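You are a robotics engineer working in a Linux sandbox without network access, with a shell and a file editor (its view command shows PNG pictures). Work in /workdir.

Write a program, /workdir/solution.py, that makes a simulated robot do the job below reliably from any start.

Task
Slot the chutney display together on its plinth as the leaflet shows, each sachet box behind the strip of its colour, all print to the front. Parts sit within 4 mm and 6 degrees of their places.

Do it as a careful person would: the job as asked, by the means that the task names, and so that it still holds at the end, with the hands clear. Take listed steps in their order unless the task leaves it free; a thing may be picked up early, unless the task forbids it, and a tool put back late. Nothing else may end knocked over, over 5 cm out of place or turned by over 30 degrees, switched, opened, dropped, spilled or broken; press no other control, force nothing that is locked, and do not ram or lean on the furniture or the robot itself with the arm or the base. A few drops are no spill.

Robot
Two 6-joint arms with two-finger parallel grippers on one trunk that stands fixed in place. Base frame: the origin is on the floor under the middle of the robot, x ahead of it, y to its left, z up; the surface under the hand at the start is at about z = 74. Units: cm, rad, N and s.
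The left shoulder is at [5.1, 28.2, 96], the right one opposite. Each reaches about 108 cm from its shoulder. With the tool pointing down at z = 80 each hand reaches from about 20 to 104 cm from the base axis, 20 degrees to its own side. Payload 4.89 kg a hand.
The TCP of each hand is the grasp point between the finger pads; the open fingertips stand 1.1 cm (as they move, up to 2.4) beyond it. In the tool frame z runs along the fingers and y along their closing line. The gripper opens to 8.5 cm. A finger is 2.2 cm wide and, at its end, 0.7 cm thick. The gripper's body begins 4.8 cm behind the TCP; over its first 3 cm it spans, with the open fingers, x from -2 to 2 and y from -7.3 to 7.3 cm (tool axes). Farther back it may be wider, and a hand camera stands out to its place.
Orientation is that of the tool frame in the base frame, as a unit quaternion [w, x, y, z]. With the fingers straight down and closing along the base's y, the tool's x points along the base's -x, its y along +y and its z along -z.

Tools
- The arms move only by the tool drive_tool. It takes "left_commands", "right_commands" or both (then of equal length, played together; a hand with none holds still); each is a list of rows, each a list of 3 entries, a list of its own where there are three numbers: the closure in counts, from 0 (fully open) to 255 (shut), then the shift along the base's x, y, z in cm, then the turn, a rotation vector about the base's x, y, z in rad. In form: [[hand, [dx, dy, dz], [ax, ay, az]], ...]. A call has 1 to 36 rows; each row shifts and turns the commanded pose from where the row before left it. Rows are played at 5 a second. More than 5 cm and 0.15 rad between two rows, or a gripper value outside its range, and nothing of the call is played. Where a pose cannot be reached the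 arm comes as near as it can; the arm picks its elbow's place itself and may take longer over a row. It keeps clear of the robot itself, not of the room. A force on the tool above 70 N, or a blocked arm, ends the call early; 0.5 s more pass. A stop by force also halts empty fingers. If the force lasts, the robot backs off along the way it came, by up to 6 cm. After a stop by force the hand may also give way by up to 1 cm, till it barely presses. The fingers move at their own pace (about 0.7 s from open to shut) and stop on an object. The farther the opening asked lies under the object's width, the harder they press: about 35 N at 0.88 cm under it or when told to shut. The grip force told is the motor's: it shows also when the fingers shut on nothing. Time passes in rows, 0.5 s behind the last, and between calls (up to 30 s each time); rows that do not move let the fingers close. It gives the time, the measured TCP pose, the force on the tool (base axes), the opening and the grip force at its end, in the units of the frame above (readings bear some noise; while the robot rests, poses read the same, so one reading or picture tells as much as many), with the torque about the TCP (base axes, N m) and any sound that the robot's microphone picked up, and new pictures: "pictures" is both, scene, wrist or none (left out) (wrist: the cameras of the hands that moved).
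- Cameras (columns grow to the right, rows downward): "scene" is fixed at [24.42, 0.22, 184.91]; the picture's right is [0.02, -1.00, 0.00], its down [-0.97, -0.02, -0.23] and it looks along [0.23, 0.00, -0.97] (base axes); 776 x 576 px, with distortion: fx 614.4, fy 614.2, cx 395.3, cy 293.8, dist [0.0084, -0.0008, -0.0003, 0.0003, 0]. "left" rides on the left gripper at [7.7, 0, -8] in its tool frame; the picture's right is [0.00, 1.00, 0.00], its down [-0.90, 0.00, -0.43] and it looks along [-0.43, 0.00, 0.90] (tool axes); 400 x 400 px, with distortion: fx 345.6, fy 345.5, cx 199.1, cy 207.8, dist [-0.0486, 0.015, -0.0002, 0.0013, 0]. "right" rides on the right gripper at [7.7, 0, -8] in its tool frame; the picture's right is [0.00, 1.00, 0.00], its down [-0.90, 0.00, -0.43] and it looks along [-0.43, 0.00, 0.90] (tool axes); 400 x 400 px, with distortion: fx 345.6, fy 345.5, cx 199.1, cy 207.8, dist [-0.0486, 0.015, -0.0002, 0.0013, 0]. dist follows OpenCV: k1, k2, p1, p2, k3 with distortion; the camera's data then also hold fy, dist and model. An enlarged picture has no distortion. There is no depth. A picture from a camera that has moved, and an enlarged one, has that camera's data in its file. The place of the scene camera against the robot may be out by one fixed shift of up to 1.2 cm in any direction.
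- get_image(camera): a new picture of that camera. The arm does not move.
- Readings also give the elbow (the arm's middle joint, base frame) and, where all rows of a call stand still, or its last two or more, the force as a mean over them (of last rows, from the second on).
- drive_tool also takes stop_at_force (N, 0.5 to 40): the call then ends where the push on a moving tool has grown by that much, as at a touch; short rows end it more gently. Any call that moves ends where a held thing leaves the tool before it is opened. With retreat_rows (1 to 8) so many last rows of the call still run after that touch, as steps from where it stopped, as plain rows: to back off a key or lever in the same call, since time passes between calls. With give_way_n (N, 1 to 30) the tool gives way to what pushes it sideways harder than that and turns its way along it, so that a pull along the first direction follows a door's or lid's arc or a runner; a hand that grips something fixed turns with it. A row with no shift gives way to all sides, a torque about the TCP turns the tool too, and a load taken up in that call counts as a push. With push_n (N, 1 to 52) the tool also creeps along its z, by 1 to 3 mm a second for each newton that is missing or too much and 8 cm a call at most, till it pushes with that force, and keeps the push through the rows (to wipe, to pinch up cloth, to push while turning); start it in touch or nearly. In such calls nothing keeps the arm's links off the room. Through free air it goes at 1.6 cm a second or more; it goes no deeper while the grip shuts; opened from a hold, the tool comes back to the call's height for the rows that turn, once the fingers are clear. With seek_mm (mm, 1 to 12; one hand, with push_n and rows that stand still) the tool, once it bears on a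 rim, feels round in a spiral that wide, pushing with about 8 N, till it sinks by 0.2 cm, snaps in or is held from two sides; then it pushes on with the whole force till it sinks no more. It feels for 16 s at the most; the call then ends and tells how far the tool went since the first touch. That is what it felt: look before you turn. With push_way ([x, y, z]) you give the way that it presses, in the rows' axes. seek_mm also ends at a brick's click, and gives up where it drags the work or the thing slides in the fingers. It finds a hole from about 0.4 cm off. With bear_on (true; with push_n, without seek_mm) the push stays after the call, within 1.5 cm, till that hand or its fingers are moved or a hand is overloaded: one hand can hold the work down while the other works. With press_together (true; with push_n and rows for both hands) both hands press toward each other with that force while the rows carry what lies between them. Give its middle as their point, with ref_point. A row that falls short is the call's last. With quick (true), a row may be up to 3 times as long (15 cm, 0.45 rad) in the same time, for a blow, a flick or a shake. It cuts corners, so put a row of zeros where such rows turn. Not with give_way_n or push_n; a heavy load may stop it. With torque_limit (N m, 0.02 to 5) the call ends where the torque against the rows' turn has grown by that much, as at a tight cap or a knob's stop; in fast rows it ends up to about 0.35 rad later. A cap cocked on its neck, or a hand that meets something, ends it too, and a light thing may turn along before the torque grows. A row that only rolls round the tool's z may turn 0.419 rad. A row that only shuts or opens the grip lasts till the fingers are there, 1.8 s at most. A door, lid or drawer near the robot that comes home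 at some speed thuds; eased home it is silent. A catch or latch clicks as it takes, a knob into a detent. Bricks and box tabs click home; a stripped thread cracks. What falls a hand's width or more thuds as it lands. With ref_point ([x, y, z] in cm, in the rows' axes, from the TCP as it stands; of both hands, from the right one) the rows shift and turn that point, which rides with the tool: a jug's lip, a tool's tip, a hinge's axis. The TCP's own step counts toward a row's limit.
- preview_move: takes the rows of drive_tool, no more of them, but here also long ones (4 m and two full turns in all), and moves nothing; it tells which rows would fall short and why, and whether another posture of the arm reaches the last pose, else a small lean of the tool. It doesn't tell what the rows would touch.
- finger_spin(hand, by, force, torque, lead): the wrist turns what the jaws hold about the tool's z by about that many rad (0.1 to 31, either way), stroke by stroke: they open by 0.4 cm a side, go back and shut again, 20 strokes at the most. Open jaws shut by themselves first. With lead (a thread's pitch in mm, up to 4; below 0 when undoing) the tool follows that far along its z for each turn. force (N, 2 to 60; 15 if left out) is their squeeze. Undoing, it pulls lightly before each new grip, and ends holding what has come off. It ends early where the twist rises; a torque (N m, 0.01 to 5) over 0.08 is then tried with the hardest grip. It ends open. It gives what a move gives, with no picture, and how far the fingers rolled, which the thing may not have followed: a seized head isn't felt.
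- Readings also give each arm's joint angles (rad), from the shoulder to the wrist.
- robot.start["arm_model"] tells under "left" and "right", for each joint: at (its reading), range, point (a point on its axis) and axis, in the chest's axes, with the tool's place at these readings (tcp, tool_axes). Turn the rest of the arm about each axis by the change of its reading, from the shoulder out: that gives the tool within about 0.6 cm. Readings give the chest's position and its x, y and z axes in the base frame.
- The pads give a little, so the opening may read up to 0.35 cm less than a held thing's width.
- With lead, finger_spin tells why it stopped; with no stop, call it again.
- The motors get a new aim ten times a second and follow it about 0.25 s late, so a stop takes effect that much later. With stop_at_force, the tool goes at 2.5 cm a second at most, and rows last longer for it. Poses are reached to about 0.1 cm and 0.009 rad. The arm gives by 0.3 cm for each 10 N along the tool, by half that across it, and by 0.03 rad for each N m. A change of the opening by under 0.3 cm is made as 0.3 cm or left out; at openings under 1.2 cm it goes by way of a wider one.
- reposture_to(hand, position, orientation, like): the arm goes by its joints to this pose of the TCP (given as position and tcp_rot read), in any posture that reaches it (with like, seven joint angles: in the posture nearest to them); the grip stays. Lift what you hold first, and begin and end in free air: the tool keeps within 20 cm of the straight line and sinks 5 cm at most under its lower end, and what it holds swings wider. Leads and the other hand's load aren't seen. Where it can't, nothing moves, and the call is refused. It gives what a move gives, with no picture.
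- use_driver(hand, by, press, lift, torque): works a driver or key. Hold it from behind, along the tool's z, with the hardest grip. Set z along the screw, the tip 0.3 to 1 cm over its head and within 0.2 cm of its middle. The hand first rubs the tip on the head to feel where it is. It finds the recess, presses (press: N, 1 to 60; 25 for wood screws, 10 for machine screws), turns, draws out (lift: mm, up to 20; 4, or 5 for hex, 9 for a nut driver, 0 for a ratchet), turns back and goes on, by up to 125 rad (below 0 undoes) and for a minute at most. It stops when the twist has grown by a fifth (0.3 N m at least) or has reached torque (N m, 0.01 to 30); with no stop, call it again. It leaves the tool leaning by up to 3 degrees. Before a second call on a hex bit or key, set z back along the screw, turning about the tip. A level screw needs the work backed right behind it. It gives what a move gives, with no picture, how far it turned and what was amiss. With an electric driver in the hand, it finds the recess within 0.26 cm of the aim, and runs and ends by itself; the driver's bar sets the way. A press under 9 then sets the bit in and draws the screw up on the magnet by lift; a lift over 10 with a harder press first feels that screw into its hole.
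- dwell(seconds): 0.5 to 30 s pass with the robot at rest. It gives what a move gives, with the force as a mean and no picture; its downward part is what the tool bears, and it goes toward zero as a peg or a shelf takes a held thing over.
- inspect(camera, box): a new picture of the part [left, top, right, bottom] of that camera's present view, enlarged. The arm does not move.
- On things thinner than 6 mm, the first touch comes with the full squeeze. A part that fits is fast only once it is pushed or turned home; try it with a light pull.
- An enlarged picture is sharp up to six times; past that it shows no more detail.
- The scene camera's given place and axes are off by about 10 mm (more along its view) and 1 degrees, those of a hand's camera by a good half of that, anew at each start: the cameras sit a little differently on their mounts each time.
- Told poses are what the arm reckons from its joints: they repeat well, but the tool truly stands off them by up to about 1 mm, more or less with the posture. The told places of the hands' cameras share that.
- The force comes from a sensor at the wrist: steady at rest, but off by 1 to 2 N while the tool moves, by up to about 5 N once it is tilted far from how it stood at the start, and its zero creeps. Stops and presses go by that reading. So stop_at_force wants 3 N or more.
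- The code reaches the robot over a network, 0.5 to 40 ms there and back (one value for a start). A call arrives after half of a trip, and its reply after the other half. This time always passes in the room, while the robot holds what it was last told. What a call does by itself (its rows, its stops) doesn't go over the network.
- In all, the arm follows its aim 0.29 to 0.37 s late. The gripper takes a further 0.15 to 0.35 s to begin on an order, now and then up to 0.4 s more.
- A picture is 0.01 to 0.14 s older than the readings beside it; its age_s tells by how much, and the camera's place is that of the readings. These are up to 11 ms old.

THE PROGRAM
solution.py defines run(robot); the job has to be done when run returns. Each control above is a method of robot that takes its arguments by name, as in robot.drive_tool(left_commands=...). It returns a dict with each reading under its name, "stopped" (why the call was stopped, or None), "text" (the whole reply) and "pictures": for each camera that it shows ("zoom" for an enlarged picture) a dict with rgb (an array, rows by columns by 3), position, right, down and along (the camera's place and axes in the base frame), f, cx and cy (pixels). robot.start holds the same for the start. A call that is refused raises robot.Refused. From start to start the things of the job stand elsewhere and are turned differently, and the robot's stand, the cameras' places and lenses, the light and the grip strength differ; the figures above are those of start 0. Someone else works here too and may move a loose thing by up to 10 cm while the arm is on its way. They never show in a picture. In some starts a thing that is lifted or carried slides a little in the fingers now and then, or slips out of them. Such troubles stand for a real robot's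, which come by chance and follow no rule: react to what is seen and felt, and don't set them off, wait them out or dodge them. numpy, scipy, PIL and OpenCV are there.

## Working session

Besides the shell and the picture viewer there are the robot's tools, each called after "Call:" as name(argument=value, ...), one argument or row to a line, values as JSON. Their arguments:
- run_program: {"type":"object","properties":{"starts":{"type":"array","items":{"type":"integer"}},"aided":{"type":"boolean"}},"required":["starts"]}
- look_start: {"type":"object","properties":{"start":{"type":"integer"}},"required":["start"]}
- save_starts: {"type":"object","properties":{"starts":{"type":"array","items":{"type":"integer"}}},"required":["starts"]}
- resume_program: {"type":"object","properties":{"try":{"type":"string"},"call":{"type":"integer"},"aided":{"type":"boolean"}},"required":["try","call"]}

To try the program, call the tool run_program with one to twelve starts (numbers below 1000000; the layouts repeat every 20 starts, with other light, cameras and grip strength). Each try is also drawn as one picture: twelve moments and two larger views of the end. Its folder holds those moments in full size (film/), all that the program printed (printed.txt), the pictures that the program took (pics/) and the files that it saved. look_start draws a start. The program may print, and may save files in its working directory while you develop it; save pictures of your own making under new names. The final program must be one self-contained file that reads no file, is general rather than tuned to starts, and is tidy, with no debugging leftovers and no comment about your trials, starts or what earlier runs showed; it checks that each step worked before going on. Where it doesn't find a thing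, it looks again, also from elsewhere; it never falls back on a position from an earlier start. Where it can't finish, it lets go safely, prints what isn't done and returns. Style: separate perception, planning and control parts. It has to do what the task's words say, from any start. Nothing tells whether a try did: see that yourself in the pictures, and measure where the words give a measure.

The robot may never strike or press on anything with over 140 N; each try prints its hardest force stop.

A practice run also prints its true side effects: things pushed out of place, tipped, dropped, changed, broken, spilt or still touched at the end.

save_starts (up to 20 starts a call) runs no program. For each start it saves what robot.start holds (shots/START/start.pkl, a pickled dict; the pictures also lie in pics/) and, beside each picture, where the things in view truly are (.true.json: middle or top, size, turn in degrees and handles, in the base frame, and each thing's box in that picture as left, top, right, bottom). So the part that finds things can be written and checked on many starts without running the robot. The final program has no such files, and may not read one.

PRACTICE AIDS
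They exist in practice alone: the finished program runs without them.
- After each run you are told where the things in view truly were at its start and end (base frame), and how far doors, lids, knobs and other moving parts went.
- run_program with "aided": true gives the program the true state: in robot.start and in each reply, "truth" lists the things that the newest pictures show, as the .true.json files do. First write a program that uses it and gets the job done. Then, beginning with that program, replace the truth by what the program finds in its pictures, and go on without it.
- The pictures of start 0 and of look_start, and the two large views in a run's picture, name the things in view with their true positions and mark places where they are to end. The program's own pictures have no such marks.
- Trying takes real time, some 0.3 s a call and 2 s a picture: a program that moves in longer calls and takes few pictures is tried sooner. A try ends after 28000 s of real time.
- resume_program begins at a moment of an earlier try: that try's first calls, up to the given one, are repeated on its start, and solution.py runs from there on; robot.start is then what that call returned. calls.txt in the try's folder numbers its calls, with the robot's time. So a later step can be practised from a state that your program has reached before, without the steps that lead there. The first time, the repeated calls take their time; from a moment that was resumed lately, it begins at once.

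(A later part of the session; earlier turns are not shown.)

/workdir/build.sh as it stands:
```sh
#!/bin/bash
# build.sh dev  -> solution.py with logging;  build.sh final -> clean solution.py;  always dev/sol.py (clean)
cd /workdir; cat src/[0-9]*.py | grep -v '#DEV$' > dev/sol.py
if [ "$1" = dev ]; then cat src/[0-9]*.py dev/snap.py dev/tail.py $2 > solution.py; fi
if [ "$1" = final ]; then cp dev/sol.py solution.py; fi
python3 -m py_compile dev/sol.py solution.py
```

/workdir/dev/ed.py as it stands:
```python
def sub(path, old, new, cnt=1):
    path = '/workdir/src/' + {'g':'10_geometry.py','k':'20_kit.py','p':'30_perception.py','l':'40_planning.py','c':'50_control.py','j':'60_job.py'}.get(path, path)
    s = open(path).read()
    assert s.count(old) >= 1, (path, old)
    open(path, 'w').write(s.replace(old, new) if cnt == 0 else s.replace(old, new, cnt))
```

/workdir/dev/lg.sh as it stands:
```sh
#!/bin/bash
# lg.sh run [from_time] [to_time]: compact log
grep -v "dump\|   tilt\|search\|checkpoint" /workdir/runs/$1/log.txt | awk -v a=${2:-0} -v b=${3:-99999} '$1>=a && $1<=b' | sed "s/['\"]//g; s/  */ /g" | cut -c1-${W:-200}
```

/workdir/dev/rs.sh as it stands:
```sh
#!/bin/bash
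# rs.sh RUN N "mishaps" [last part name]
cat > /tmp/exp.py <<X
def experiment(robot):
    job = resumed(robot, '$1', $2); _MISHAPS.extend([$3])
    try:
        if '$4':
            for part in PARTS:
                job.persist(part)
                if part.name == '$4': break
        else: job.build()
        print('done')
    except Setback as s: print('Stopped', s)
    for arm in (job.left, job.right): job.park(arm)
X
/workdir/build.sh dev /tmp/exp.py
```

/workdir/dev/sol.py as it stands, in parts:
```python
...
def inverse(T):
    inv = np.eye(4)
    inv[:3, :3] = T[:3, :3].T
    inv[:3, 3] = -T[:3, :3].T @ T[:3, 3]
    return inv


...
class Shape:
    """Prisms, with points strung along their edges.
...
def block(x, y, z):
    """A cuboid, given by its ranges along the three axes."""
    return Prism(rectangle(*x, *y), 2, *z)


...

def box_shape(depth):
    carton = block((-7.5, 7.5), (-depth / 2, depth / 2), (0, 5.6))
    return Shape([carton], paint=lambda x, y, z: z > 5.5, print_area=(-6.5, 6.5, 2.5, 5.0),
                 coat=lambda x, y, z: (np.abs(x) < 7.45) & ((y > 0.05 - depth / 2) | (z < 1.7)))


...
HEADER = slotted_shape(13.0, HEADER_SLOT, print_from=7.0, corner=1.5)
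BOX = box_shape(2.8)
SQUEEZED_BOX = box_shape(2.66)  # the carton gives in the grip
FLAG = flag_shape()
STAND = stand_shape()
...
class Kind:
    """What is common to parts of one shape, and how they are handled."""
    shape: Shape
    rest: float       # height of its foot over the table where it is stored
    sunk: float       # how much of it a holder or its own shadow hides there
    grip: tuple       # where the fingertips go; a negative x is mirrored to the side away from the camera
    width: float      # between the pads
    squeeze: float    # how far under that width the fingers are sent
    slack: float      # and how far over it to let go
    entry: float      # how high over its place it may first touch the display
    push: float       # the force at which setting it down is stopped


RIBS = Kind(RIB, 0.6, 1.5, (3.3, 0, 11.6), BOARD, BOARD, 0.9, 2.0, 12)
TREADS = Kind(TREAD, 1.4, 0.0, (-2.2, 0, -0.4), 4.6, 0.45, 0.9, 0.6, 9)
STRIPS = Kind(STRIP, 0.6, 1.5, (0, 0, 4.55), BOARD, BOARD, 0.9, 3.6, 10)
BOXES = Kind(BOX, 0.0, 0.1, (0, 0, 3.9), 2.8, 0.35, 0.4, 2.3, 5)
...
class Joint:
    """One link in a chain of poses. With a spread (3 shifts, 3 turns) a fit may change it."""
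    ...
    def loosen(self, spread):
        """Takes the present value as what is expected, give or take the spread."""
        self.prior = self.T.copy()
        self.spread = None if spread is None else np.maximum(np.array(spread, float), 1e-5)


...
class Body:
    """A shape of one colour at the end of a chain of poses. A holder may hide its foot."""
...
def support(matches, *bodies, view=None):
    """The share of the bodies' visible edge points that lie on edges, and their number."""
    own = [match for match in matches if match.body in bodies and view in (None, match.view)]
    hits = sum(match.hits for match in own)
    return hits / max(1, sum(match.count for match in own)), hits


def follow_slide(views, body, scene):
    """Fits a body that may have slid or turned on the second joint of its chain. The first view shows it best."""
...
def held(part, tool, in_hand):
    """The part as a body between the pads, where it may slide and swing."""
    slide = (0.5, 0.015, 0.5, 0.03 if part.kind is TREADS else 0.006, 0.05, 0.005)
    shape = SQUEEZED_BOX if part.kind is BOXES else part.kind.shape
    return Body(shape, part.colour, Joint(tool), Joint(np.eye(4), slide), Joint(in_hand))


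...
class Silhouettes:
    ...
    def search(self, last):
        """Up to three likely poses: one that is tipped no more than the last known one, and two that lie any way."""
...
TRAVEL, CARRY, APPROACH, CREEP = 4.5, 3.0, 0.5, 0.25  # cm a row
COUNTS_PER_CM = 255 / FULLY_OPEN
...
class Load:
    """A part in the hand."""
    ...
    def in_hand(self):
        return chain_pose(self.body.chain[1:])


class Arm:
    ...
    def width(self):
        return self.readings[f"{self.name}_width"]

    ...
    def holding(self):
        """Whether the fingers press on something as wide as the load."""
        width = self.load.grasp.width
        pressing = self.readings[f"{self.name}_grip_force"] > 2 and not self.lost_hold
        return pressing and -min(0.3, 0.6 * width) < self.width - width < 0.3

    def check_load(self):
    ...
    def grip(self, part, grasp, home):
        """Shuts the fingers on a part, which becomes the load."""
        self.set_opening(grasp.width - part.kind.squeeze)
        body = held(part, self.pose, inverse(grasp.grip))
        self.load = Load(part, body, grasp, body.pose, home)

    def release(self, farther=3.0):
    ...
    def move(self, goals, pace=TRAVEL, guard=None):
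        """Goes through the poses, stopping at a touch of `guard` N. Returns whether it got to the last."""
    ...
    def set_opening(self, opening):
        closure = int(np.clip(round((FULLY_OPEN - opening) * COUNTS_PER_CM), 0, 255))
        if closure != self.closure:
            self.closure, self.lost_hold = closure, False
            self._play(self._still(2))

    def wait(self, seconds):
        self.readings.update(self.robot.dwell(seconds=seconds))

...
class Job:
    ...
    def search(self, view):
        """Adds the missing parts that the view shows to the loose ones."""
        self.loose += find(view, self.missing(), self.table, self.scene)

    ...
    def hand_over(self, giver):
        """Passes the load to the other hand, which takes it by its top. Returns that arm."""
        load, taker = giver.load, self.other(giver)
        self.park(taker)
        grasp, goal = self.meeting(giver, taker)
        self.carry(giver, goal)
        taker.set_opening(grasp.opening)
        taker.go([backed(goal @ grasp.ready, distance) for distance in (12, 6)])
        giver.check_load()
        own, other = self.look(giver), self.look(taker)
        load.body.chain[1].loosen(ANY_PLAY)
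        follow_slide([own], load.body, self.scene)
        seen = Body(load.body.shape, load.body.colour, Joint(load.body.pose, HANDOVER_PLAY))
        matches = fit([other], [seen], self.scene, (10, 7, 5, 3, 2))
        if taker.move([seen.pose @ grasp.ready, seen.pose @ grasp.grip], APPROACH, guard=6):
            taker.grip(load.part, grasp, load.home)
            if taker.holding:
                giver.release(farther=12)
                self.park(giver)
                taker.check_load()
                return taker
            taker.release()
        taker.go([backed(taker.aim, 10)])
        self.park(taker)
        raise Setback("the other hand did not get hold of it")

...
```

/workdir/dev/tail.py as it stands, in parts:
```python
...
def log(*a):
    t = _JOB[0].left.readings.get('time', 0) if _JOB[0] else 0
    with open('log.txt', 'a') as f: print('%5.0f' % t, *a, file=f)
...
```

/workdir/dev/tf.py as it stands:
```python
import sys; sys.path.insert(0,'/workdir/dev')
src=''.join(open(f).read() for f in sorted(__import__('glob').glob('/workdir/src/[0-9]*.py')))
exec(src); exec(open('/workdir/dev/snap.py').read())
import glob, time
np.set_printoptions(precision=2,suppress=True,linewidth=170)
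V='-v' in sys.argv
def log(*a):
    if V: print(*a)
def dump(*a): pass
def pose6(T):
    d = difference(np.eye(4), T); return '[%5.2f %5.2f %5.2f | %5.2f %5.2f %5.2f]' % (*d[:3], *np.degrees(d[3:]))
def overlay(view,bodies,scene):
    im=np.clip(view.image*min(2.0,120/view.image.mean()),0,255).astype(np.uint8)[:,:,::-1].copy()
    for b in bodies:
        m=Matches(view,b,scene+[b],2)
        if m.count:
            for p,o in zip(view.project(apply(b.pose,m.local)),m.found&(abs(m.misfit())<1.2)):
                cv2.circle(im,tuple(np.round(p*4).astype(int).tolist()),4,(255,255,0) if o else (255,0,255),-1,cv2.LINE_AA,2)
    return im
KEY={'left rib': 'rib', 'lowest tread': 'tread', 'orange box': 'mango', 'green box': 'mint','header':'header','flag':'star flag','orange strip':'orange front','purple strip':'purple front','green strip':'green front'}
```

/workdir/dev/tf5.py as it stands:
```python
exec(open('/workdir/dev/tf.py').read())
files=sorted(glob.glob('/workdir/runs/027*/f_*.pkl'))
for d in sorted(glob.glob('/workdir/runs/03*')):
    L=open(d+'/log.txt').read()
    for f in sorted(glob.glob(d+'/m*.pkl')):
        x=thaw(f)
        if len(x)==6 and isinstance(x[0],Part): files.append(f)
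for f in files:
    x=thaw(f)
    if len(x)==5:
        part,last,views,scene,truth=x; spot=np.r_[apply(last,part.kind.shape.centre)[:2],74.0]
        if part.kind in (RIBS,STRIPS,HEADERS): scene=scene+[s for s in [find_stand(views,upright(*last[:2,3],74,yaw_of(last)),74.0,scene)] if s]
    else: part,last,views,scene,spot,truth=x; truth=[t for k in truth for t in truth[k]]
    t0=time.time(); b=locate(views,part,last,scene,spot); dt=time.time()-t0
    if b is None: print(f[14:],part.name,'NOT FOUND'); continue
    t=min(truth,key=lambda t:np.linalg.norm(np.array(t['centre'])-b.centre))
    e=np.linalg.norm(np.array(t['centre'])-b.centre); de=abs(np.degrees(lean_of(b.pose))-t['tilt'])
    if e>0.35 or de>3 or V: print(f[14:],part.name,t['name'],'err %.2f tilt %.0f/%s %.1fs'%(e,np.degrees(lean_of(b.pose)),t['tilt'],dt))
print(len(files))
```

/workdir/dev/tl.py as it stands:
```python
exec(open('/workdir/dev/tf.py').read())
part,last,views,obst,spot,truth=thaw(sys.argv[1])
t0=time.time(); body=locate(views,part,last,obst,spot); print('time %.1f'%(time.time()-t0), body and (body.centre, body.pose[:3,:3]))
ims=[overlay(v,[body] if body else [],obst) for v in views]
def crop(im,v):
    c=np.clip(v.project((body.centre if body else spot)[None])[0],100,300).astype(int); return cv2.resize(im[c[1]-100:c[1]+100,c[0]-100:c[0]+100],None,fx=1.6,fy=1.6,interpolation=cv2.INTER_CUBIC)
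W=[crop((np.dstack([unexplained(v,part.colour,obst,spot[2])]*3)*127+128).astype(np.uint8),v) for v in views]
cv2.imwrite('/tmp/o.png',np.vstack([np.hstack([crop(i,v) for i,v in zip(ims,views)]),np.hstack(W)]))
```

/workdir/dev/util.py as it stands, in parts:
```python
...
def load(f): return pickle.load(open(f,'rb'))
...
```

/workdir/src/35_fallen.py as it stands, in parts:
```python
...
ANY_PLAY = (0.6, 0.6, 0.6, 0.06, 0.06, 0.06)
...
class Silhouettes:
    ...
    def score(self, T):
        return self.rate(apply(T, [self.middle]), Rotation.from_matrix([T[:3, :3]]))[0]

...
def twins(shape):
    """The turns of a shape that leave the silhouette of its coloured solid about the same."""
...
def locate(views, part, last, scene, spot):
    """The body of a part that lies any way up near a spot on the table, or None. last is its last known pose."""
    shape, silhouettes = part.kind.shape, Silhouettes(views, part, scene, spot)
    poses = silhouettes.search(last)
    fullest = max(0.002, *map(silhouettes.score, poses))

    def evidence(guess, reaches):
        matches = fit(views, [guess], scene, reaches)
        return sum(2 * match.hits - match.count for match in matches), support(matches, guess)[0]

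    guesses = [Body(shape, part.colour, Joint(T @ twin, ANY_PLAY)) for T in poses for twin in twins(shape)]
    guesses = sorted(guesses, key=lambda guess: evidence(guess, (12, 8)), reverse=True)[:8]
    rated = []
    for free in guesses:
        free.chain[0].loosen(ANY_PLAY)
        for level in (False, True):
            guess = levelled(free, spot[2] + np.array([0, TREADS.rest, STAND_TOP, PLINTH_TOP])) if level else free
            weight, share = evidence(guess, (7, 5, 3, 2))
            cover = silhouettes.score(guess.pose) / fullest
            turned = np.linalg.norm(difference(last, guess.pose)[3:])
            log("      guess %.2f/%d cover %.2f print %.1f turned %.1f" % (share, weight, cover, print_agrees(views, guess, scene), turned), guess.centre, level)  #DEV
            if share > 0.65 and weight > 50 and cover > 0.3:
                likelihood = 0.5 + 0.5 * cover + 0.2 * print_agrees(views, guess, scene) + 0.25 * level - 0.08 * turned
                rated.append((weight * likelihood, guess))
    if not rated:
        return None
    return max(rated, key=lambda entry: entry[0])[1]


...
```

```bash
cd /workdir && W=150 dev/lg.sh 033_start2 938 966 | head -22; grep -n "939\.\|93[5-9]\|94[0-3]" runs/033_start2/calls.txt | cut -c1-200 | head -12; ls runs/033_start2/m*.pkl | head -12
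```

```text
 939 gripped 5.59 0.0 [1.8 0.8 0. ]
 939 SETBACK orange box it slipped out of the fingers
 939 at [(left, array([ 42.01, 45.97, 113.9 ]), 8.53), (right, array([ 66.02, -22.7 , 77.19]), 5.59)]
 965 silhouettes [82.91 82.55 82.36 82.27 82.27 81.61]
 965 silhouettes [82.92 82.08 81.64 81.63 79.22 78.44]
 965 guess 0.62/157 cover 0.90 print 1.0 turned 0.0 [ 65.79 -27.84 75.41] False
 965 guess 0.63/163 cover 0.87 print 1.0 turned 0.0 [ 65.78 -27.83 75.31] True
 965 guess 0.62/157 cover -0.46 print -1.0 turned 3.1 [ 65.79 -27.84 75.41] False
 965 guess 0.63/163 cover -0.48 print -1.0 turned 3.1 [ 65.78 -27.83 75.31] True
 965 guess 0.72/283 cover -0.92 print 1.0 turned 3.1 [ 65.81 -27.84 75.38] False
 965 guess 0.74/304 cover -0.93 print 1.0 turned 3.1 [ 65.8 -27.83 75.29] True
 965 guess 0.72/283 cover -0.47 print -1.0 turned 3.1 [ 65.81 -27.84 75.38] False
 965 guess 0.74/304 cover -0.48 print -1.0 turned 3.1 [ 65.8 -27.83 75.29] True
 965 LOCATED orange box None None
585:585 936.4 s drive_tool
586:586 938.8 s drive_tool
587:587 940.4 s drive_tool
588:588 943.2 s drive_tool
runs/033_start2/m001.pkl
runs/033_start2/m002.pkl
runs/033_start2/m003.pkl
runs/033_start2/m005.pkl
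runs/033_start2/m007.pkl
```

```bash
cd /workdir && python3 dev/tl.py runs/033_start2/m007.pkl >/dev/null; grep -h gripped runs/0[23]*/log.txt | awk '{w=sprintf("%.1f",$3); n[w]++; s[w]+=$4; if(!(w in m)||$4<m[w])m[w]=$4} END{for(k in n) print k,n[k],s[k]/n[k],m[k]}' | sort -n
```

```text
0.0 12 0 box
0.5 221 30.1493 20.7
1.1 75 28.5107 18.3
1.2 1 26.5 26.5
2.6 51 7.63333 4.9
2.7 26 6.95 4.7
3.9 1 6.2 6.2
4.5 36 18.8472 17.2
4.6 49 18.3327 15.9
5.6 1 0 0.0
```

View /tmp/o.png

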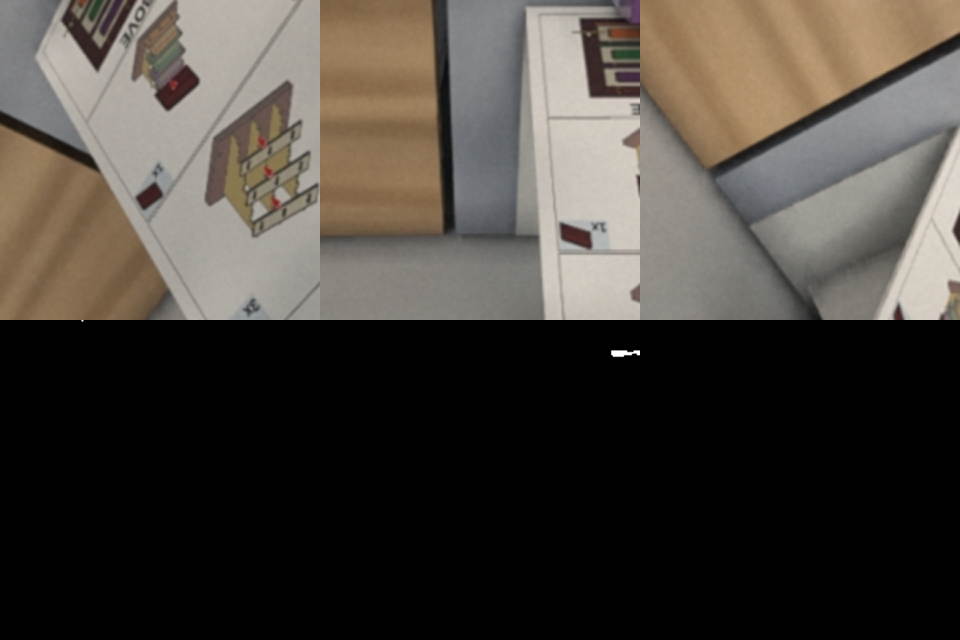

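```bash
cd /workdir && cat > /tmp/exp.py <<'E'
def experiment(robot):
    print(robot.start['right_width'], robot.start['right_grip_force'], robot.start['right_position'])
    for c in (98,98,104,110,116):
        r=robot.drive_tool(right_commands=[[c,[0,0,0],[0,0,0]]]*2); print(c, r['time'], r['right_width'], r['right_grip_force'])
    r=robot.drive_tool(right_commands=[[40,[0,0,0],[0,0,0]]]*2+[[40,[0,0,2],[0,0,0]]]*4)
    out=[]
    for c in range(0,256,17):
        r=robot.drive_tool(right_commands=[[c,[0,0,0],[0,0,0]]]*4); out.append((c,r['right_width'],round(8.53-c/COUNTS_PER_CM,2)))
    print(out)
E
./build.sh dev /tmp/exp.py
```

```text
(no output)
```

Call:
resume_program(
  try="033_start2",
  call=586,
)

```text
start 2: the program ran to its end; ended at 976 s after 22 calls; force stops 0; side effects: none; picture: runs/034_start2/film.png
truly, at the start (base frame, cm): display plinth middle [60.4, -5.7, 75.2], turned -96.0 degrees; stepped rib middle [69.8, 29.0, 84.0], turned -85.0 degrees; stepped rib middle [74.7, 29.5, 84.0], turned -85.0 degrees; stepped rib middle [79.7, 29.9, 84.0], turned -85.0 degrees; display tread middle [41.3, -34.5, 75.6], turned -94.0 degrees; orange front strip middle [54.8, 27.5, 77.6], turned -85.0 degrees; mango sachet box middle [66.1, -29.8, 76.8], turned -85.0 degrees; display tread middle [49.6, -35.1, 75.6], turned -94.0 degrees; green front strip middle [59.8, 28.0, 77.6], turned -85.0 degrees; mint sachet box middle [41.2, -10.4, 76.8], turned 79.0 degrees; display tread middle [57.9, -35.7, 75.6], turned -94.0 degrees; purple front strip middle [49.8, 27.1, 77.6], turned -85.0 degrees; date sachet box middle [72.5, -32.0, 76.8], turned -90.0 degrees; red header board middle [64.8, 28.5, 81.1], turned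 -85.0 degrees; star flag middle [65.6, -42.7, 85.2], turned -115.0 degrees; tread rest middle [49.6, -35.1, 74.7], turned -94.0 degrees
truly, at the end (base frame, cm): display plinth middle [60.4, -5.7, 75.2], turned -96.0 degrees; stepped rib middle [61.2, 1.7, 83.9], turned -6.0 degrees; stepped rib middle [60.4, -5.7, 83.9], turned -6.0 degrees; stepped rib middle [59.6, -13.2, 83.9], turned -6.0 degrees; display tread middle [54.2, -5.1, 80.6], turned -96.0 degrees; orange front strip middle [51.5, -4.8, 79.8], turned -96.0 degrees; mango sachet box middle [65.6, -27.8, 75.4], turned -94.0 degrees; display tread middle [60.1, -5.8, 85.1], turned 84.0 degrees; green front strip middle [57.4, -5.5, 84.3], turned -96.0 degrees; mint sachet box middle [41.2, -10.4, 76.8], turned 79.0 degrees; display tread middle [66.1, -6.3, 89.6], turned 84.0 degrees; purple front strip middle [63.4, -6.0, 88.8], turned -96.0 degrees; date sachet box middle [74.0, -32.1, 76.8], turned -91.0 degrees; red header board middle [69.8, 29.1, 81.1], turned -84.0 degrees; star flag middle [65.6, -42.7, 85.2], turned -115.0 degrees; leaflet middle [85.1, -24.6, 87.3], turned -91.0 degrees
5.59 0.1 [66.02, -22.69, 77.17]
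98 939.3 5.33 0.0
98 940.3 5.33 0.2
104 942.2 5.95 0.1
110 944.0 5.07 0.0
116 945.9 4.81 5.6
[(0, 8.48, 8.53), (17, 8.01, 7.96), (34, 7.41, 7.39), (51, 6.76, 6.82), (68, 6.29, 6.26), (85, 5.67, 5.69), (102, 5.07, 5.12), (119, 4.55, 4.55), (136, 3.95, 3.98), (153, 3.35, 3.41), (170, 2.89, 2.84), (187, 2.29, 2.27), (204, 1.69, 1.71), (221, 1.17, 1.14), (238, 0.52, 0.57), (255, 0.0, 0.0)]
```

```bash
cd /workdir && cat > /tmp/exp.py <<'E'
def experiment(robot):
    ims=[]
    def st(c,n=4,dz=0):
        r=robot.drive_tool(right_commands=[[c,[0,0,dz],[0,0,0]]]*n); r=robot.dwell(seconds=1.5)
        t=[t for t in (robot.get_image(camera='right').get('truth') or []) if 'mango' in str(t)]
        print(c, r['right_width'], r['right_grip_force'], r['right_contact_force'], str(t)[:150])
        ims.append(robot.get_image(camera='right')['pictures']['right']['rgb'])
    st(46); st(98); st(116); st(116,4,0.5)
    cv2.imwrite('o.png',np.hstack(ims)[:,:,::-1])
E
./build.sh dev /tmp/exp.py
```

```text
(no output)
```

Call:
resume_program(
  try="033_start2",
  call=586,
  aided=true,
)

```text
start 2: the program ran to its end; ended at 954 s after 16 calls; force stops 0; side effects: none; picture: runs/035_start2/film.png
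truly, at the start (base frame, cm): display plinth middle [60.4, -5.7, 75.2], turned -96.0 degrees; stepped rib middle [69.8, 29.0, 84.0], turned -85.0 degrees; stepped rib middle [74.7, 29.5, 84.0], turned -85.0 degrees; stepped rib middle [79.7, 29.9, 84.0], turned -85.0 degrees; display tread middle [41.3, -34.5, 75.6], turned -94.0 degrees; orange front strip middle [54.8, 27.5, 77.6], turned -85.0 degrees; mango sachet box middle [66.1, -29.8, 76.8], turned -85.0 degrees; display tread middle [49.6, -35.1, 75.6], turned -94.0 degrees; green front strip middle [59.8, 28.0, 77.6], turned -85.0 degrees; mint sachet box middle [41.2, -10.4, 76.8], turned 79.0 degrees; display tread middle [57.9, -35.7, 75.6], turned -94.0 degrees; purple front strip middle [49.8, 27.1, 77.6], turned -85.0 degrees; date sachet box middle [72.5, -32.0, 76.8], turned -90.0 degrees; red header board middle [64.8, 28.5, 81.1], turned -85.0 degrees; star flag middle [65.6, -42.7, 85.2], turned -115.0 degrees; tread rest middle [49.6, -35.1, 74.7], turned -94.0 degrees
truly, at the end (base frame, cm): display plinth middle [60.4, -5.7, 75.2], turned -96.0 degrees; stepped rib middle [61.2, 1.7, 83.9], turned -6.0 degrees; stepped rib middle [60.4, -5.7, 83.9], turned -6.0 degrees; stepped rib middle [59.6, -13.2, 83.9], turned -6.0 degrees; display tread middle [54.2, -5.1, 80.6], turned -96.0 degrees; orange front strip middle [51.5, -4.8, 79.8], turned -96.0 degrees; mango sachet box middle [65.6, -27.8, 77.4], turned -94.0 degrees; display tread middle [60.1, -5.8, 85.1], turned 84.0 degrees; green front strip middle [57.4, -5.5, 84.3], turned -96.0 degrees; mint sachet box middle [41.2, -10.4, 76.8], turned 79.0 degrees; display tread middle [66.1, -6.3, 89.6], turned 84.0 degrees; purple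 front strip middle [63.4, -6.0, 88.8], turned -96.0 degrees; date sachet box middle [74.0, -32.1, 76.8], turned -91.0 degrees; red header board middle [69.8, 29.1, 81.1], turned -84.0 degrees; star flag middle [65.6, -42.7, 85.2], turned -115.0 degrees; leaflet middle [85.1, -24.6, 87.3], turned -91.0 degrees
46 6.99 0.0 [1.8, 0.3, 0.1] [{'name': 'mango sachet box', 'centre': [65.6, -27.8, 75.4], 'size': [15.0, 2.8, 5.6], 'yaw': -94.0, 'tilt': 90, 'foot_top_z': [74.0, 76.8]}]
98 5.28 0.9 [1.8, 0.5, 0.3] [{'name': 'mango sachet box', 'centre': [65.6, -27.8, 75.4], 'size': [15.0, 2.8, 5.6], 'yaw': -94.0, 'tilt': 90, 'foot_top_z': [74.0, 76.8]}]
116 4.89 9.0 [1.2, 0.2, 0.5] [{'name': 'mango sachet box', 'centre': [65.6, -27.8, 75.4], 'size': [15.0, 2.8, 5.6], 'yaw': -94.0, 'tilt': 90, 'foot_top_z': [74.0, 76.8]}]
116 4.89 9.0 [1.9, 0.5, -1.7] [{'name': 'mango sachet box', 'centre': [65.6, -27.8, 77.4], 'size': [15.0, 2.8, 5.6], 'yaw': -94.0, 'tilt': 90, 'foot_top_z': [75.9, 78.8]}]
```

View /workdir/runs/035_start2/o.png

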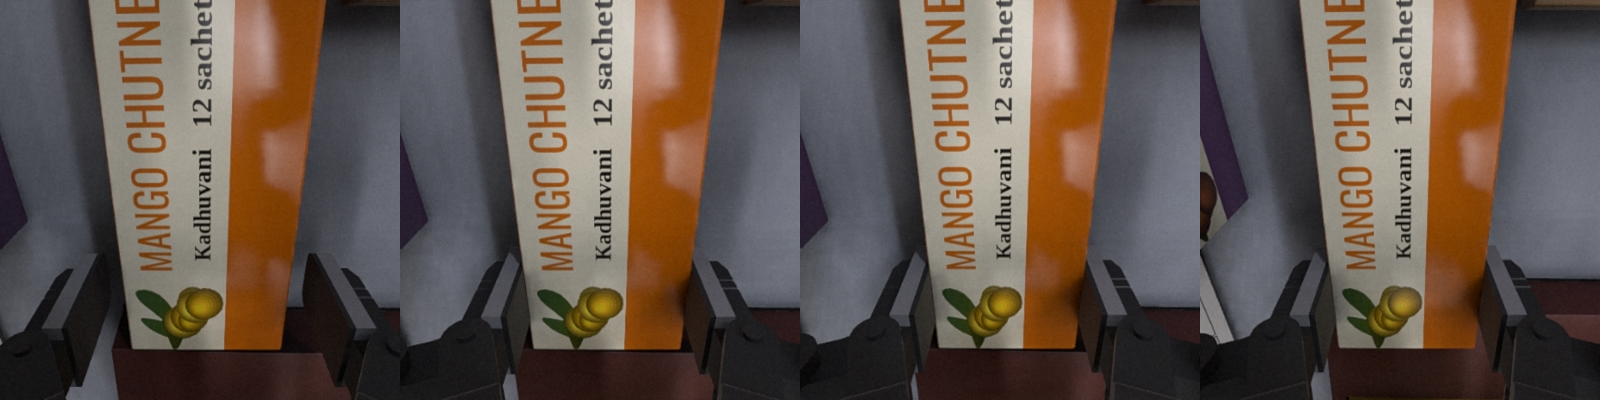

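```bash
cd /workdir && cat > /tmp/e8.py <<'E'
import sys; sys.path.insert(0,'/workdir/dev')
from ed import sub
F='35_fallen.py'
sub('c','''        width = self.load.grasp.width
        pressing = self.readings[f"{self.name}_grip_force"] > 2 and not self.lost_hold
        return pressing and -min(0.3, 0.6 * width) < self.width - width < 0.3
''','''        width = self.load.grasp.width
        pressing = self.readings[f"{self.name}_grip_force"] > 2 and not self.lost_hold
        return pressing and 0.4 * width < self.width < width + 0.3
''')
sub('c','''        self.set_opening(grasp.width - part.kind.squeeze)
        body = held(part, self.pose, inverse(grasp.grip))
        self.load = Load(part, body, grasp, body.pose, home)
''','''        self.set_opening(grasp.width - part.kind.squeeze_across(grasp.width))
        body = held(part, self.pose, inverse(grasp.grip))
        self.load = Load(part, body, grasp, body.pose, home)
        if not self.holding:
            self.wait(2)
''')
sub('k','''    push: float       # the force at which setting it down is stopped
''','''    push: float       # the force at which setting it down is stopped

    def squeeze_across(self, width):
        """The squeeze for a grip of any width. A carton gives the more, the wider the grip."""
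        return self.squeeze + (0.16 * (width - self.width) if self.shape is BOX else 0)
''')
sub(F,'''    guesses = [Body(shape, part.colour, Joint(T @ twin, ANY_PLAY)) for T in poses for twin in twins(shape)]
''','''    guesses = [Body(shape, part.colour, Joint(T @ twin, ANY_PLAY)) for T in poses for twin in twins(shape)
               if silhouettes.score(T @ twin) > 0.2 * fullest]
''')
sub(F,'''if share > 0.65 and weight > 50''','''if share > 0.57 and weight > 50''')
E
python3 /tmp/e8.py; python3 dev/tf5.py; dev/rs.sh 033_start2 CP "" "purple box"; grep checkpoint runs/033_start2/log.txt | head -5
```

```text
  745    checkpoint 473 orange box
  891    checkpoint 559 setback
  894    checkpoint 560 orange box
  939    checkpoint 586 setback
  943    checkpoint 588 orange boxTraceback (most recent call last):
  File "/workdir/dev/tf5.py", line 4, in <module>
    L=open(d+'/log.txt').read()
      ~~~~^^^^^^^^^^^^^^
FileNotFoundError: [Errno 2] No such file or directory: '/workdir/runs/034_start2/log.txt'
```

```bash
cd /workdir && sed -i "/L=open(d+/d" dev/tf5.py && (python3 dev/tf5.py > /tmp/tf5.out 2>&1 &) ; dev/rs.sh 033_start2 560 "" "purple box"
```

```text
(no output)
```

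Call:
resume_program(
  try="033_start2",
  call=560,
  aided=true,
)

```text
start 2: the program ran to its end; ended at 1259 s after 195 calls; force stops 0; side effects: none; picture: runs/036_start2/film.png
truly, at the start (base frame, cm): display plinth middle [60.4, -5.7, 75.2], turned -96.0 degrees; stepped rib middle [69.8, 29.0, 84.0], turned -85.0 degrees; stepped rib middle [74.7, 29.5, 84.0], turned -85.0 degrees; stepped rib middle [79.7, 29.9, 84.0], turned -85.0 degrees; display tread middle [41.3, -34.5, 75.6], turned -94.0 degrees; orange front strip middle [54.8, 27.5, 77.6], turned -85.0 degrees; mango sachet box middle [66.1, -29.8, 76.8], turned -85.0 degrees; display tread middle [49.6, -35.1, 75.6], turned -94.0 degrees; green front strip middle [59.8, 28.0, 77.6], turned -85.0 degrees; mint sachet box middle [41.2, -10.4, 76.8], turned 79.0 degrees; display tread middle [57.9, -35.7, 75.6], turned -94.0 degrees; purple front strip middle [49.8, 27.1, 77.6], turned -85.0 degrees; date sachet box middle [72.5, -32.0, 76.8], turned -90.0 degrees; red header board middle [64.8, 28.5, 81.1], turned -85.0 degrees; star flag middle [65.6, -42.7, 85.2], turned -115.0 degrees; tread rest middle [49.6, -35.1, 74.7], turned -94.0 degrees
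truly, at the end (base frame, cm): display plinth middle [60.4, -5.7, 75.2], turned -96.0 degrees; stepped rib middle [61.2, 1.7, 83.9], turned -6.0 degrees; stepped rib middle [60.4, -5.7, 83.9], turned -6.0 degrees; stepped rib middle [59.6, -13.2, 83.9], turned -6.0 degrees; display tread middle [54.2, -5.1, 80.6], turned -96.0 degrees; orange front strip middle [51.5, -4.8, 79.8], turned -96.0 degrees; mango sachet box middle [54.2, -5.1, 83.6], turned -96.0 degrees; display tread middle [60.1, -5.8, 85.1], turned 84.0 degrees; green front strip middle [57.4, -5.5, 84.3], turned -96.0 degrees; mint sachet box middle [60.1, -5.7, 88.2], turned -96.0 degrees; display tread middle [66.1, -6.3, 89.6], turned 84.0 degrees; purple front strip middle [63.4, -6.0, 88.8], turned -96.0 degrees; date sachet box middle [66.1, -6.3, 92.7], turned -96.0 degrees; red header board middle [69.8, 29.1, 81.1], turned -84.0 degrees; star flag middle [65.6, -42.8, 85.2], turned -115.0 degrees; coriander sauce bottle middle [51.2, -59.2, 84.2], turned -55.0 degrees
936 SETBACK orange box the fingers touched something on their way in
1018 SETBACK orange box the other hand did not get hold of it
done
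```

```bash
cd /workdir && cat /tmp/tf5.out | cut -c1-100 | head; W=190 dev/lg.sh 036_start2 0 1100 | grep -v "guess\|silh\|   display\|   print" | head -40
```

```text
027_start0/f_flag.pkl flag display tread err 4.86 tilt 90/0 2.8s
033_start2/m007.pkl orange box NOT FOUND
53
 910 LOCATED orange box orange [ 65.72 -27.8 75.32] yaw -94.6 tilt 89.8 ERR rel [-0.11 -0.01 -0.02] yaw 0.4 tilt 90 plinth [ 0.02 -0.11 -0.06]
 932 support 0.93/51 ERR rel [-0.1 0. -0.05] yaw 0.4 tilt 90 plinth [ 0.02 -0.11 -0.06]
 932 grasp orange [ 65.74 -27.81 75.28] yaw -94.6 tilt 89.9 opening 7.0 width 5.6 [5. 1.05 2.8 ] False 1 [-94.56 -0.01 -0.07]
 936 right stopped: stopped in row 11 (right hand): the force on the tool changed by as mu [65.4, -32.83, 77.01] [2.2, 0.9, 1.2] 6.99
 936 SETBACK orange box the fingers touched something on their way in
 936 at [(left, array([ 42. , 45.98, 113.89]), 8.53), (right, array([ 65.4 , -32.83, 77.01]), 6.99)]
 955 LOCATED orange box orange [ 65.71 -27.8 75.32] yaw -94.6 tilt 89.8 ERR rel [-0.1 -0.02 -0.02] yaw 0.4 tilt 90 plinth [ 0.02 -0.11 -0.06]
 977 support 0.95/53 ERR rel [-0.15 -0.07 -0.05] yaw 0.4 tilt 90 plinth [ 0.02 -0.11 -0.06]
 977 grasp orange [ 65.67 -27.75 75.28] yaw -94.6 tilt 89.9 opening 7.0 width 5.6 [-5. 0.1 2.8] False 1 [85.36 -0.03 -0.08]
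 983 gripped 5.07 11.3 [0.9 0.9 1.1]
 986 lifted True [ 0.5 0.1 -2.3] 5.04
 986 handover [2.2 0. 3.9] [ 48.36 -1.67 100.99] [-154.22 -40.52 -19.57] [-154.22 40.52 19.57]
 1005 hypotheses [0.56 1. ]
 1005 slide [-1.13 0.06 0.93 | 0.14 -0.40 0.13] seen [ 0.35 0.24 0.01 | -0.27 0.02 1.37] 0.11/8 ERR rel [-0.48 -1.17 -0.82] yaw 0.9 tilt 45 plinth [ 0.02 -0.11 -0.06]
 1010 left stopped: stopped in row 23 (left hand): the force on the tool changed by as muc [47.17, 4.34, 105.35] [-0.6, -2.6, -1.2] 3.87
 1018 SETBACK orange box the other hand did not get hold of it
 1018 at [(left, array([ 42.14, 46.03, 113.87]), 3.87), (right, array([ 43.73, -3.47, 104.32]), 5.07)]
 1065 LOCATED orange box orange [ 65.69 -28.97 75.31] yaw -95.5 tilt 89.9 ERR rel [-0.04 0.07 -0.03] yaw -0.5 tilt 90 plinth [ 0.02 -0.11 -0.06]
 1088 support 0.60/33 ERR rel [-0.03 0.12 -0.05] yaw -0.5 tilt 90 plinth [ 0.02 -0.11 -0.06]
 1088 grasp orange [ 65.75 -28.99 75.28] yaw -95.5 tilt 90.0 opening 7.0 width 5.6 [5. 1.05 2.8 ] False 1 [-95.51 -0.02 -0. ]
 1095 gripped 5.07 10.5 [2.1 0.6 0.4]
 1097 lifted True [ 0.2 -0.3 -1.8] 5.07
 1098 handover [-2.2 0. 3.9] [ 44.6 -2.87 101.33] [ -0. -45. -0.] [ 0. 45. -0.]
```

```bash
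cd /workdir && W=190 dev/lg.sh 036_start2 1099 1150 | grep -v "guess\|silh\|   display\|   print" | head -8; grep "dump.*handover" runs/036_start2/log.txt; python3 -c "
import cv2,numpy as np,re
L=[int(re.search(r'dump (\d+)',l).group(1)) for l in open('runs/036_start2/log.txt') if 'dump' in l and 'handover' in l]
cv2.imwrite('/tmp/o.png',cv2.resize(np.hstack([cv2.imread('runs/036_start2/d%03d.jpg'%n) for n in L]),None,fx=0.6,fy=0.6,interpolation=cv2.INTER_AREA))"
```

```text
 1108 hypotheses [0.44 0.98]
 1108 slide [-0.89 0.07 0.78 | 0.19 -1.30 -0.33] seen [-0.19 -0.80 -0.06 | 1.09 -0.65 0.02] 0.60/42 ERR rel [-0.23 0.74 0.06] yaw 0.8 tilt 45 plinth [ 0.02 -0.11 -0.06]
 1116 gripped 2.76 13.7 [ 0.6 -1.1 -1.1]
 1143 hypotheses [0.51 0.72 0.72 0.72 0.72 0.39]
 1143 support [0.66/73, 0.89/47, 0.88/169, 0.33/10] slip [ 0.61 0.02 0.40 | -0.14 0.84 0.04] plinth [-0.04 -0.04 0.02 | 0.01 -0.01 0.15] view [-0.07 -0.06 -0.02 | 
 1143 display 0.90 cover 1.00 ERR rel [-0.02 0.03 -0.19] yaw -0.2 tilt 1 plinth [-0.01 -0.06 -0.04] print (0.2565543071161049, np.True_)
 1143 line up orange box [-0.62 0.02 -0.25 | 0.41 0.74 -0.20] ribs [-0.01 -0.01 0.02]
 1145 hypotheses [0.71 0.71 0.71 0.72 0.71 0.34]
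 1005    dump 5 handover
 1108    dump 8 handover
```

View /tmp/o.png

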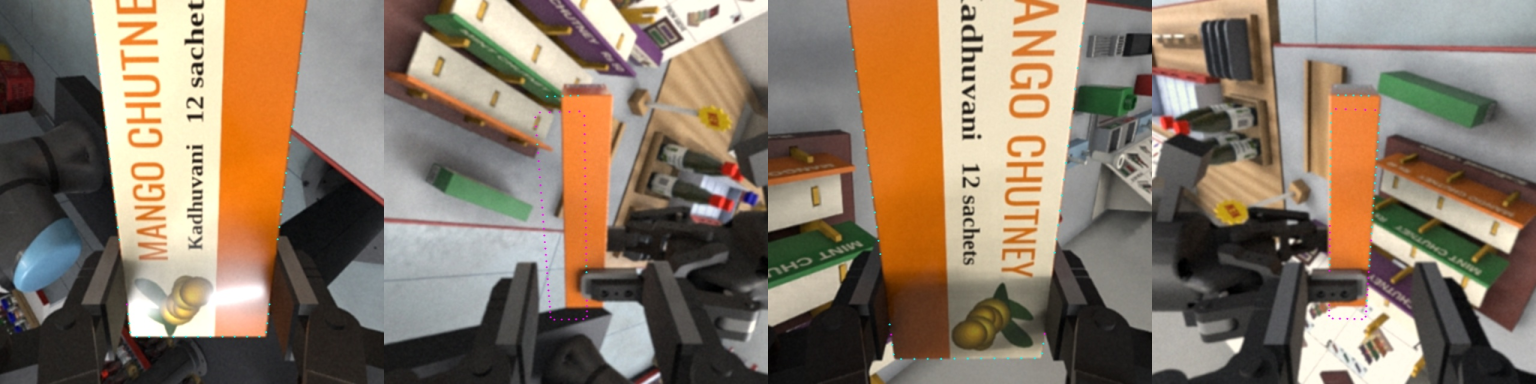

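```bash
cd /workdir && cat > /tmp/e9.py <<'E'
import sys; sys.path.insert(0,'/workdir/dev')
from ed import sub
sub('k','''def box_shape(depth):
    carton = block((-7.5, 7.5), (-depth / 2, depth / 2), (0, 5.6))
    return Shape([carton], paint=lambda x, y, z: z > 5.5,''','''def box_shape(depth, height):
    foot, top = 2.8 - height / 2, 2.8 + height / 2
    carton = block((-7.5, 7.5), (-depth / 2, depth / 2), (foot, top))
    return Shape([carton], paint=lambda x, y, z: z > top - 0.1,''')
sub('k','''BOX = box_shape(2.8)
SQUEEZED_BOX = box_shape(2.66)  # the carton gives in the grip
''','''BOX = box_shape(2.8, 5.6)
SQUEEZED_BOX, FLATTENED_BOX = box_shape(2.66, 5.6), box_shape(2.8, 5.06)  # the carton gives in the grip
''')
sub('p','''    shape = SQUEEZED_BOX if part.kind is BOXES else part.kind.shape
''','''    shape = part.kind.shape
    if shape is BOX:
        shape = SQUEEZED_BOX if abs(in_hand[1, 1]) > 0.5 else FLATTENED_BOX
''')
sub('j','''        load.body.chain[1].loosen(ANY_PLAY)
        follow_slide([own], load.body, self.scene)
''','''        follow_slide([other, own], load.body, self.scene)
''')
sub('j','''        if taker.move([seen.pose @ grasp.ready, seen.pose @ grasp.grip], APPROACH, guard=6):
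''','''        way = [seen.pose @ grasp.ready, seen.pose @ grasp.grip]
        if support(matches, seen)[0] > 0.5 and taker.move(way, APPROACH, guard=6):
''')
E
python3 /tmp/e9.py; W=190 dev/lg.sh 031_start3 520 700 | grep -v "guess\|silh\|   display\|   print" | head -40
```

```text
 520 lifted True [ 1. 0.2 -0.1] 0.49
 532 support [0.99/151, 1.00/55, 0.90/196, 0.67/30] slip [ 0.04 0.01 0.08 | 0.04 0.11 0.02] plinth [-0.01 0.13 -0.09 | 0.00 -0.01 0.04] view [-0.05 -0.09 0.04 | 
 532 display 0.93 cover 1.00 ERR rel [-0.05 0.11 -0.07] yaw -0.0 tilt 0 plinth [-0.03 -0.04 -0.09] print (0.28938053097345134, np.True_)
 532 line up orange strip [ 0.06 -0.09 -0.02 | -0.10 -0.04 -0.01] ribs [-0.02 -0.01 0. ]
 540 lowered orange strip -0.01 [-0.8, 0.2, 4.5] [0.07, 0.02, 0.02]
 540 support [0.97/106, 1.00/51, 0.87/178, 0.71/20] slip [ 0.02 0.02 0.09 | 0.05 0.30 0.02] plinth [-0.01 0.02 -0.02 | 0.00 -0.01 -0.02] view [-0.07 -0.09 0.06 | 
 540 display 0.91 cover 1.00 ERR rel [-0. 0.02 -0.04] yaw 0.0 tilt 0 plinth [-0.01 -0.03 -0.12] print (0.32560296846011133, np.True_)
 540 seated? [ 0.04 0.03 0.00 | -0.04 0.07 0.01]
 545 support [0.99/136, 1.00/92, 0.86/180, 0.62/38] slip [ 0.05 0.00 0.02 | -0.09 0.05 -0.03] plinth [ 0.02 0.02 -0.01 | -0.00 -0.01 0.06] view [-0.12 -0.07 0.07 | 
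 545 display 0.91 cover 1.00 ERR rel [ 0.02 0. -0.03] yaw -0.0 tilt 0 plinth [ 0.02 -0.05 -0.12] print (0.34624697336561744, np.True_)
 545 PLACED orange strip True [ 0.06 0.00 0.02 | -0.09 0.05 -0.03]
 551 support [0.98/126/1.00, 0.98/65/1.00]
 551 inspect red [53.59 32.77 80.95] yaw -89.2 tilt 0.2 True 2 2
 551 print (0.2357142857142857, np.True_)
 557 support [0.98/125/1.00, 0.98/63/0.95, 1.00/66/1.00, 0.87/33/0.92]
 557 grasp red [53.61 32.77 80.95] yaw -89.2 tilt 0.1 opening 2.7 width 0.5 [0. 0. 9.7] True 1 [-89.22 -0.03 0.11]
 564 gripped 0.49 35.5 [ 1.1 -1. 0. ]
 566 lifted True [ 0. 0.1 -0.9] 0.49
 572 left stopped: stopped in row 9 (left hand): the force on the tool changed by as much [58.68, 33.12, 88.77] [0.7, -1.1, 1.4] 0.49
 572 put down 0 2.32 [ 0.7 -1.1 1.4]
 576 left stopped: stopped in row 8 (left hand): the force on the tool changed by as much [58.73, 32.98, 88.81] [-0.3, 0.6, 2.6] 0.49
 576 put down 0.15 2.36 [-0.3 0.6 2.6]
 580 left stopped: stopped in row 8 (left hand): the force on the tool changed by as much [58.47, 33.01, 88.79] [1.6, -0.7, 0.9] 0.49
 580 put down -0.15 2.34 [ 1.6 -0.7 0.9]
 585 left stopped: stopped in row 5 (left hand): the force on the tool changed by as much [53.58, 32.78, 89.81] [3.7, -0.4, 0.0] 0.53
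 585 put down 0 3.36 [ 3.7 -0.4 0. ]
 588 left stopped: stopped in row 9 (left hand): the force on the tool changed by as much [54.02, 33.01, 88.76] [2.2, -1.3, 1.2] 0.53
 588 put down 0.15 2.31 [ 2.2 -1.3 1.2]
 592 left stopped: stopped in row 4 (left hand): the force on the tool changed by as much [53.41, 32.82, 89.76] [2.3, -0.9, 1.0] 0.49
 592 put down -0.15 3.31 [ 2.3 -0.9 1. ]
 597 SETBACK green strip the header did not go into another slot of the stand
 597 at [(left, array([53.28, 33.06, 96.01]), 1.4), (right, array([ 32.98, -17. , 103.21]), 8.5)]
 613 stand [0.21 0.26 0.37 0.29 0.2 0.12 0.06]
 613 LOCATED header red [53.84 32.29 81.66] yaw -87.9 tilt 4.0 ERR rel [-0.03 0.03 -0.02] yaw 0.1 tilt 4 plinth [ 0.02 -0.05 -0.12]
 634 support 0.99/74 ERR rel [-0.03 -0.01 -0.01] yaw 0.1 tilt 4 plinth [ 0.02 -0.05 -0.12]
 634 grasp red [53.8 32.28 81.67] yaw -87.9 tilt 4.0 opening 2.7 width 0.5 [0. 0. 9.7] True 1 [92.12 -4. -0.3 ]
 640 gripped 0.49 35.9 [ 0.3 -0.5 0. ]
 643 lifted True [ 0.1 0.1 -1.1] 0.49
 654 put down 0 0.14 [1.4 2. 2.5]
 669 support [0.00/0/0.00]
```

```bash
cd /workdir && ls && wc -l src/*.py && cat build.sh && ls runs | tail -20
```

```text
__pycache__
build.sh
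dev
pics
runs
shots
solution.py
src
start0
    20 src/00_head.py
   208 src/10_geometry.py
   159 src/20_kit.py
   557 src/30_perception.py
   181 src/35_fallen.py
   173 src/40_planning.py
   246 src/45_grasps.py
   178 src/50_control.py
   773 src/60_job.py
  2495 total
#!/bin/bash
# build.sh dev  -> solution.py with logging;  build.sh final -> clean solution.py;  always dev/sol.py (clean)
cd /workdir; cat src/[0-9]*.py | grep -v '#DEV$' > dev/sol.py
if [ "$1" = dev ]; then cat src/[0-9]*.py dev/snap.py dev/tail.py $2 > solution.py; fi
if [ "$1" = final ]; then cp dev/sol.py solution.py; fi
python3 -m py_compile dev/sol.py solution.py
027_start18
027_start19
027_start3
027_start7
027_start9
028_start17
029_start16
029_start17
029_start18
029_start19
030_start17
031_start0
031_start1
031_start2
031_start3
032_start2
033_start2
034_start2
035_start2
036_start2
```

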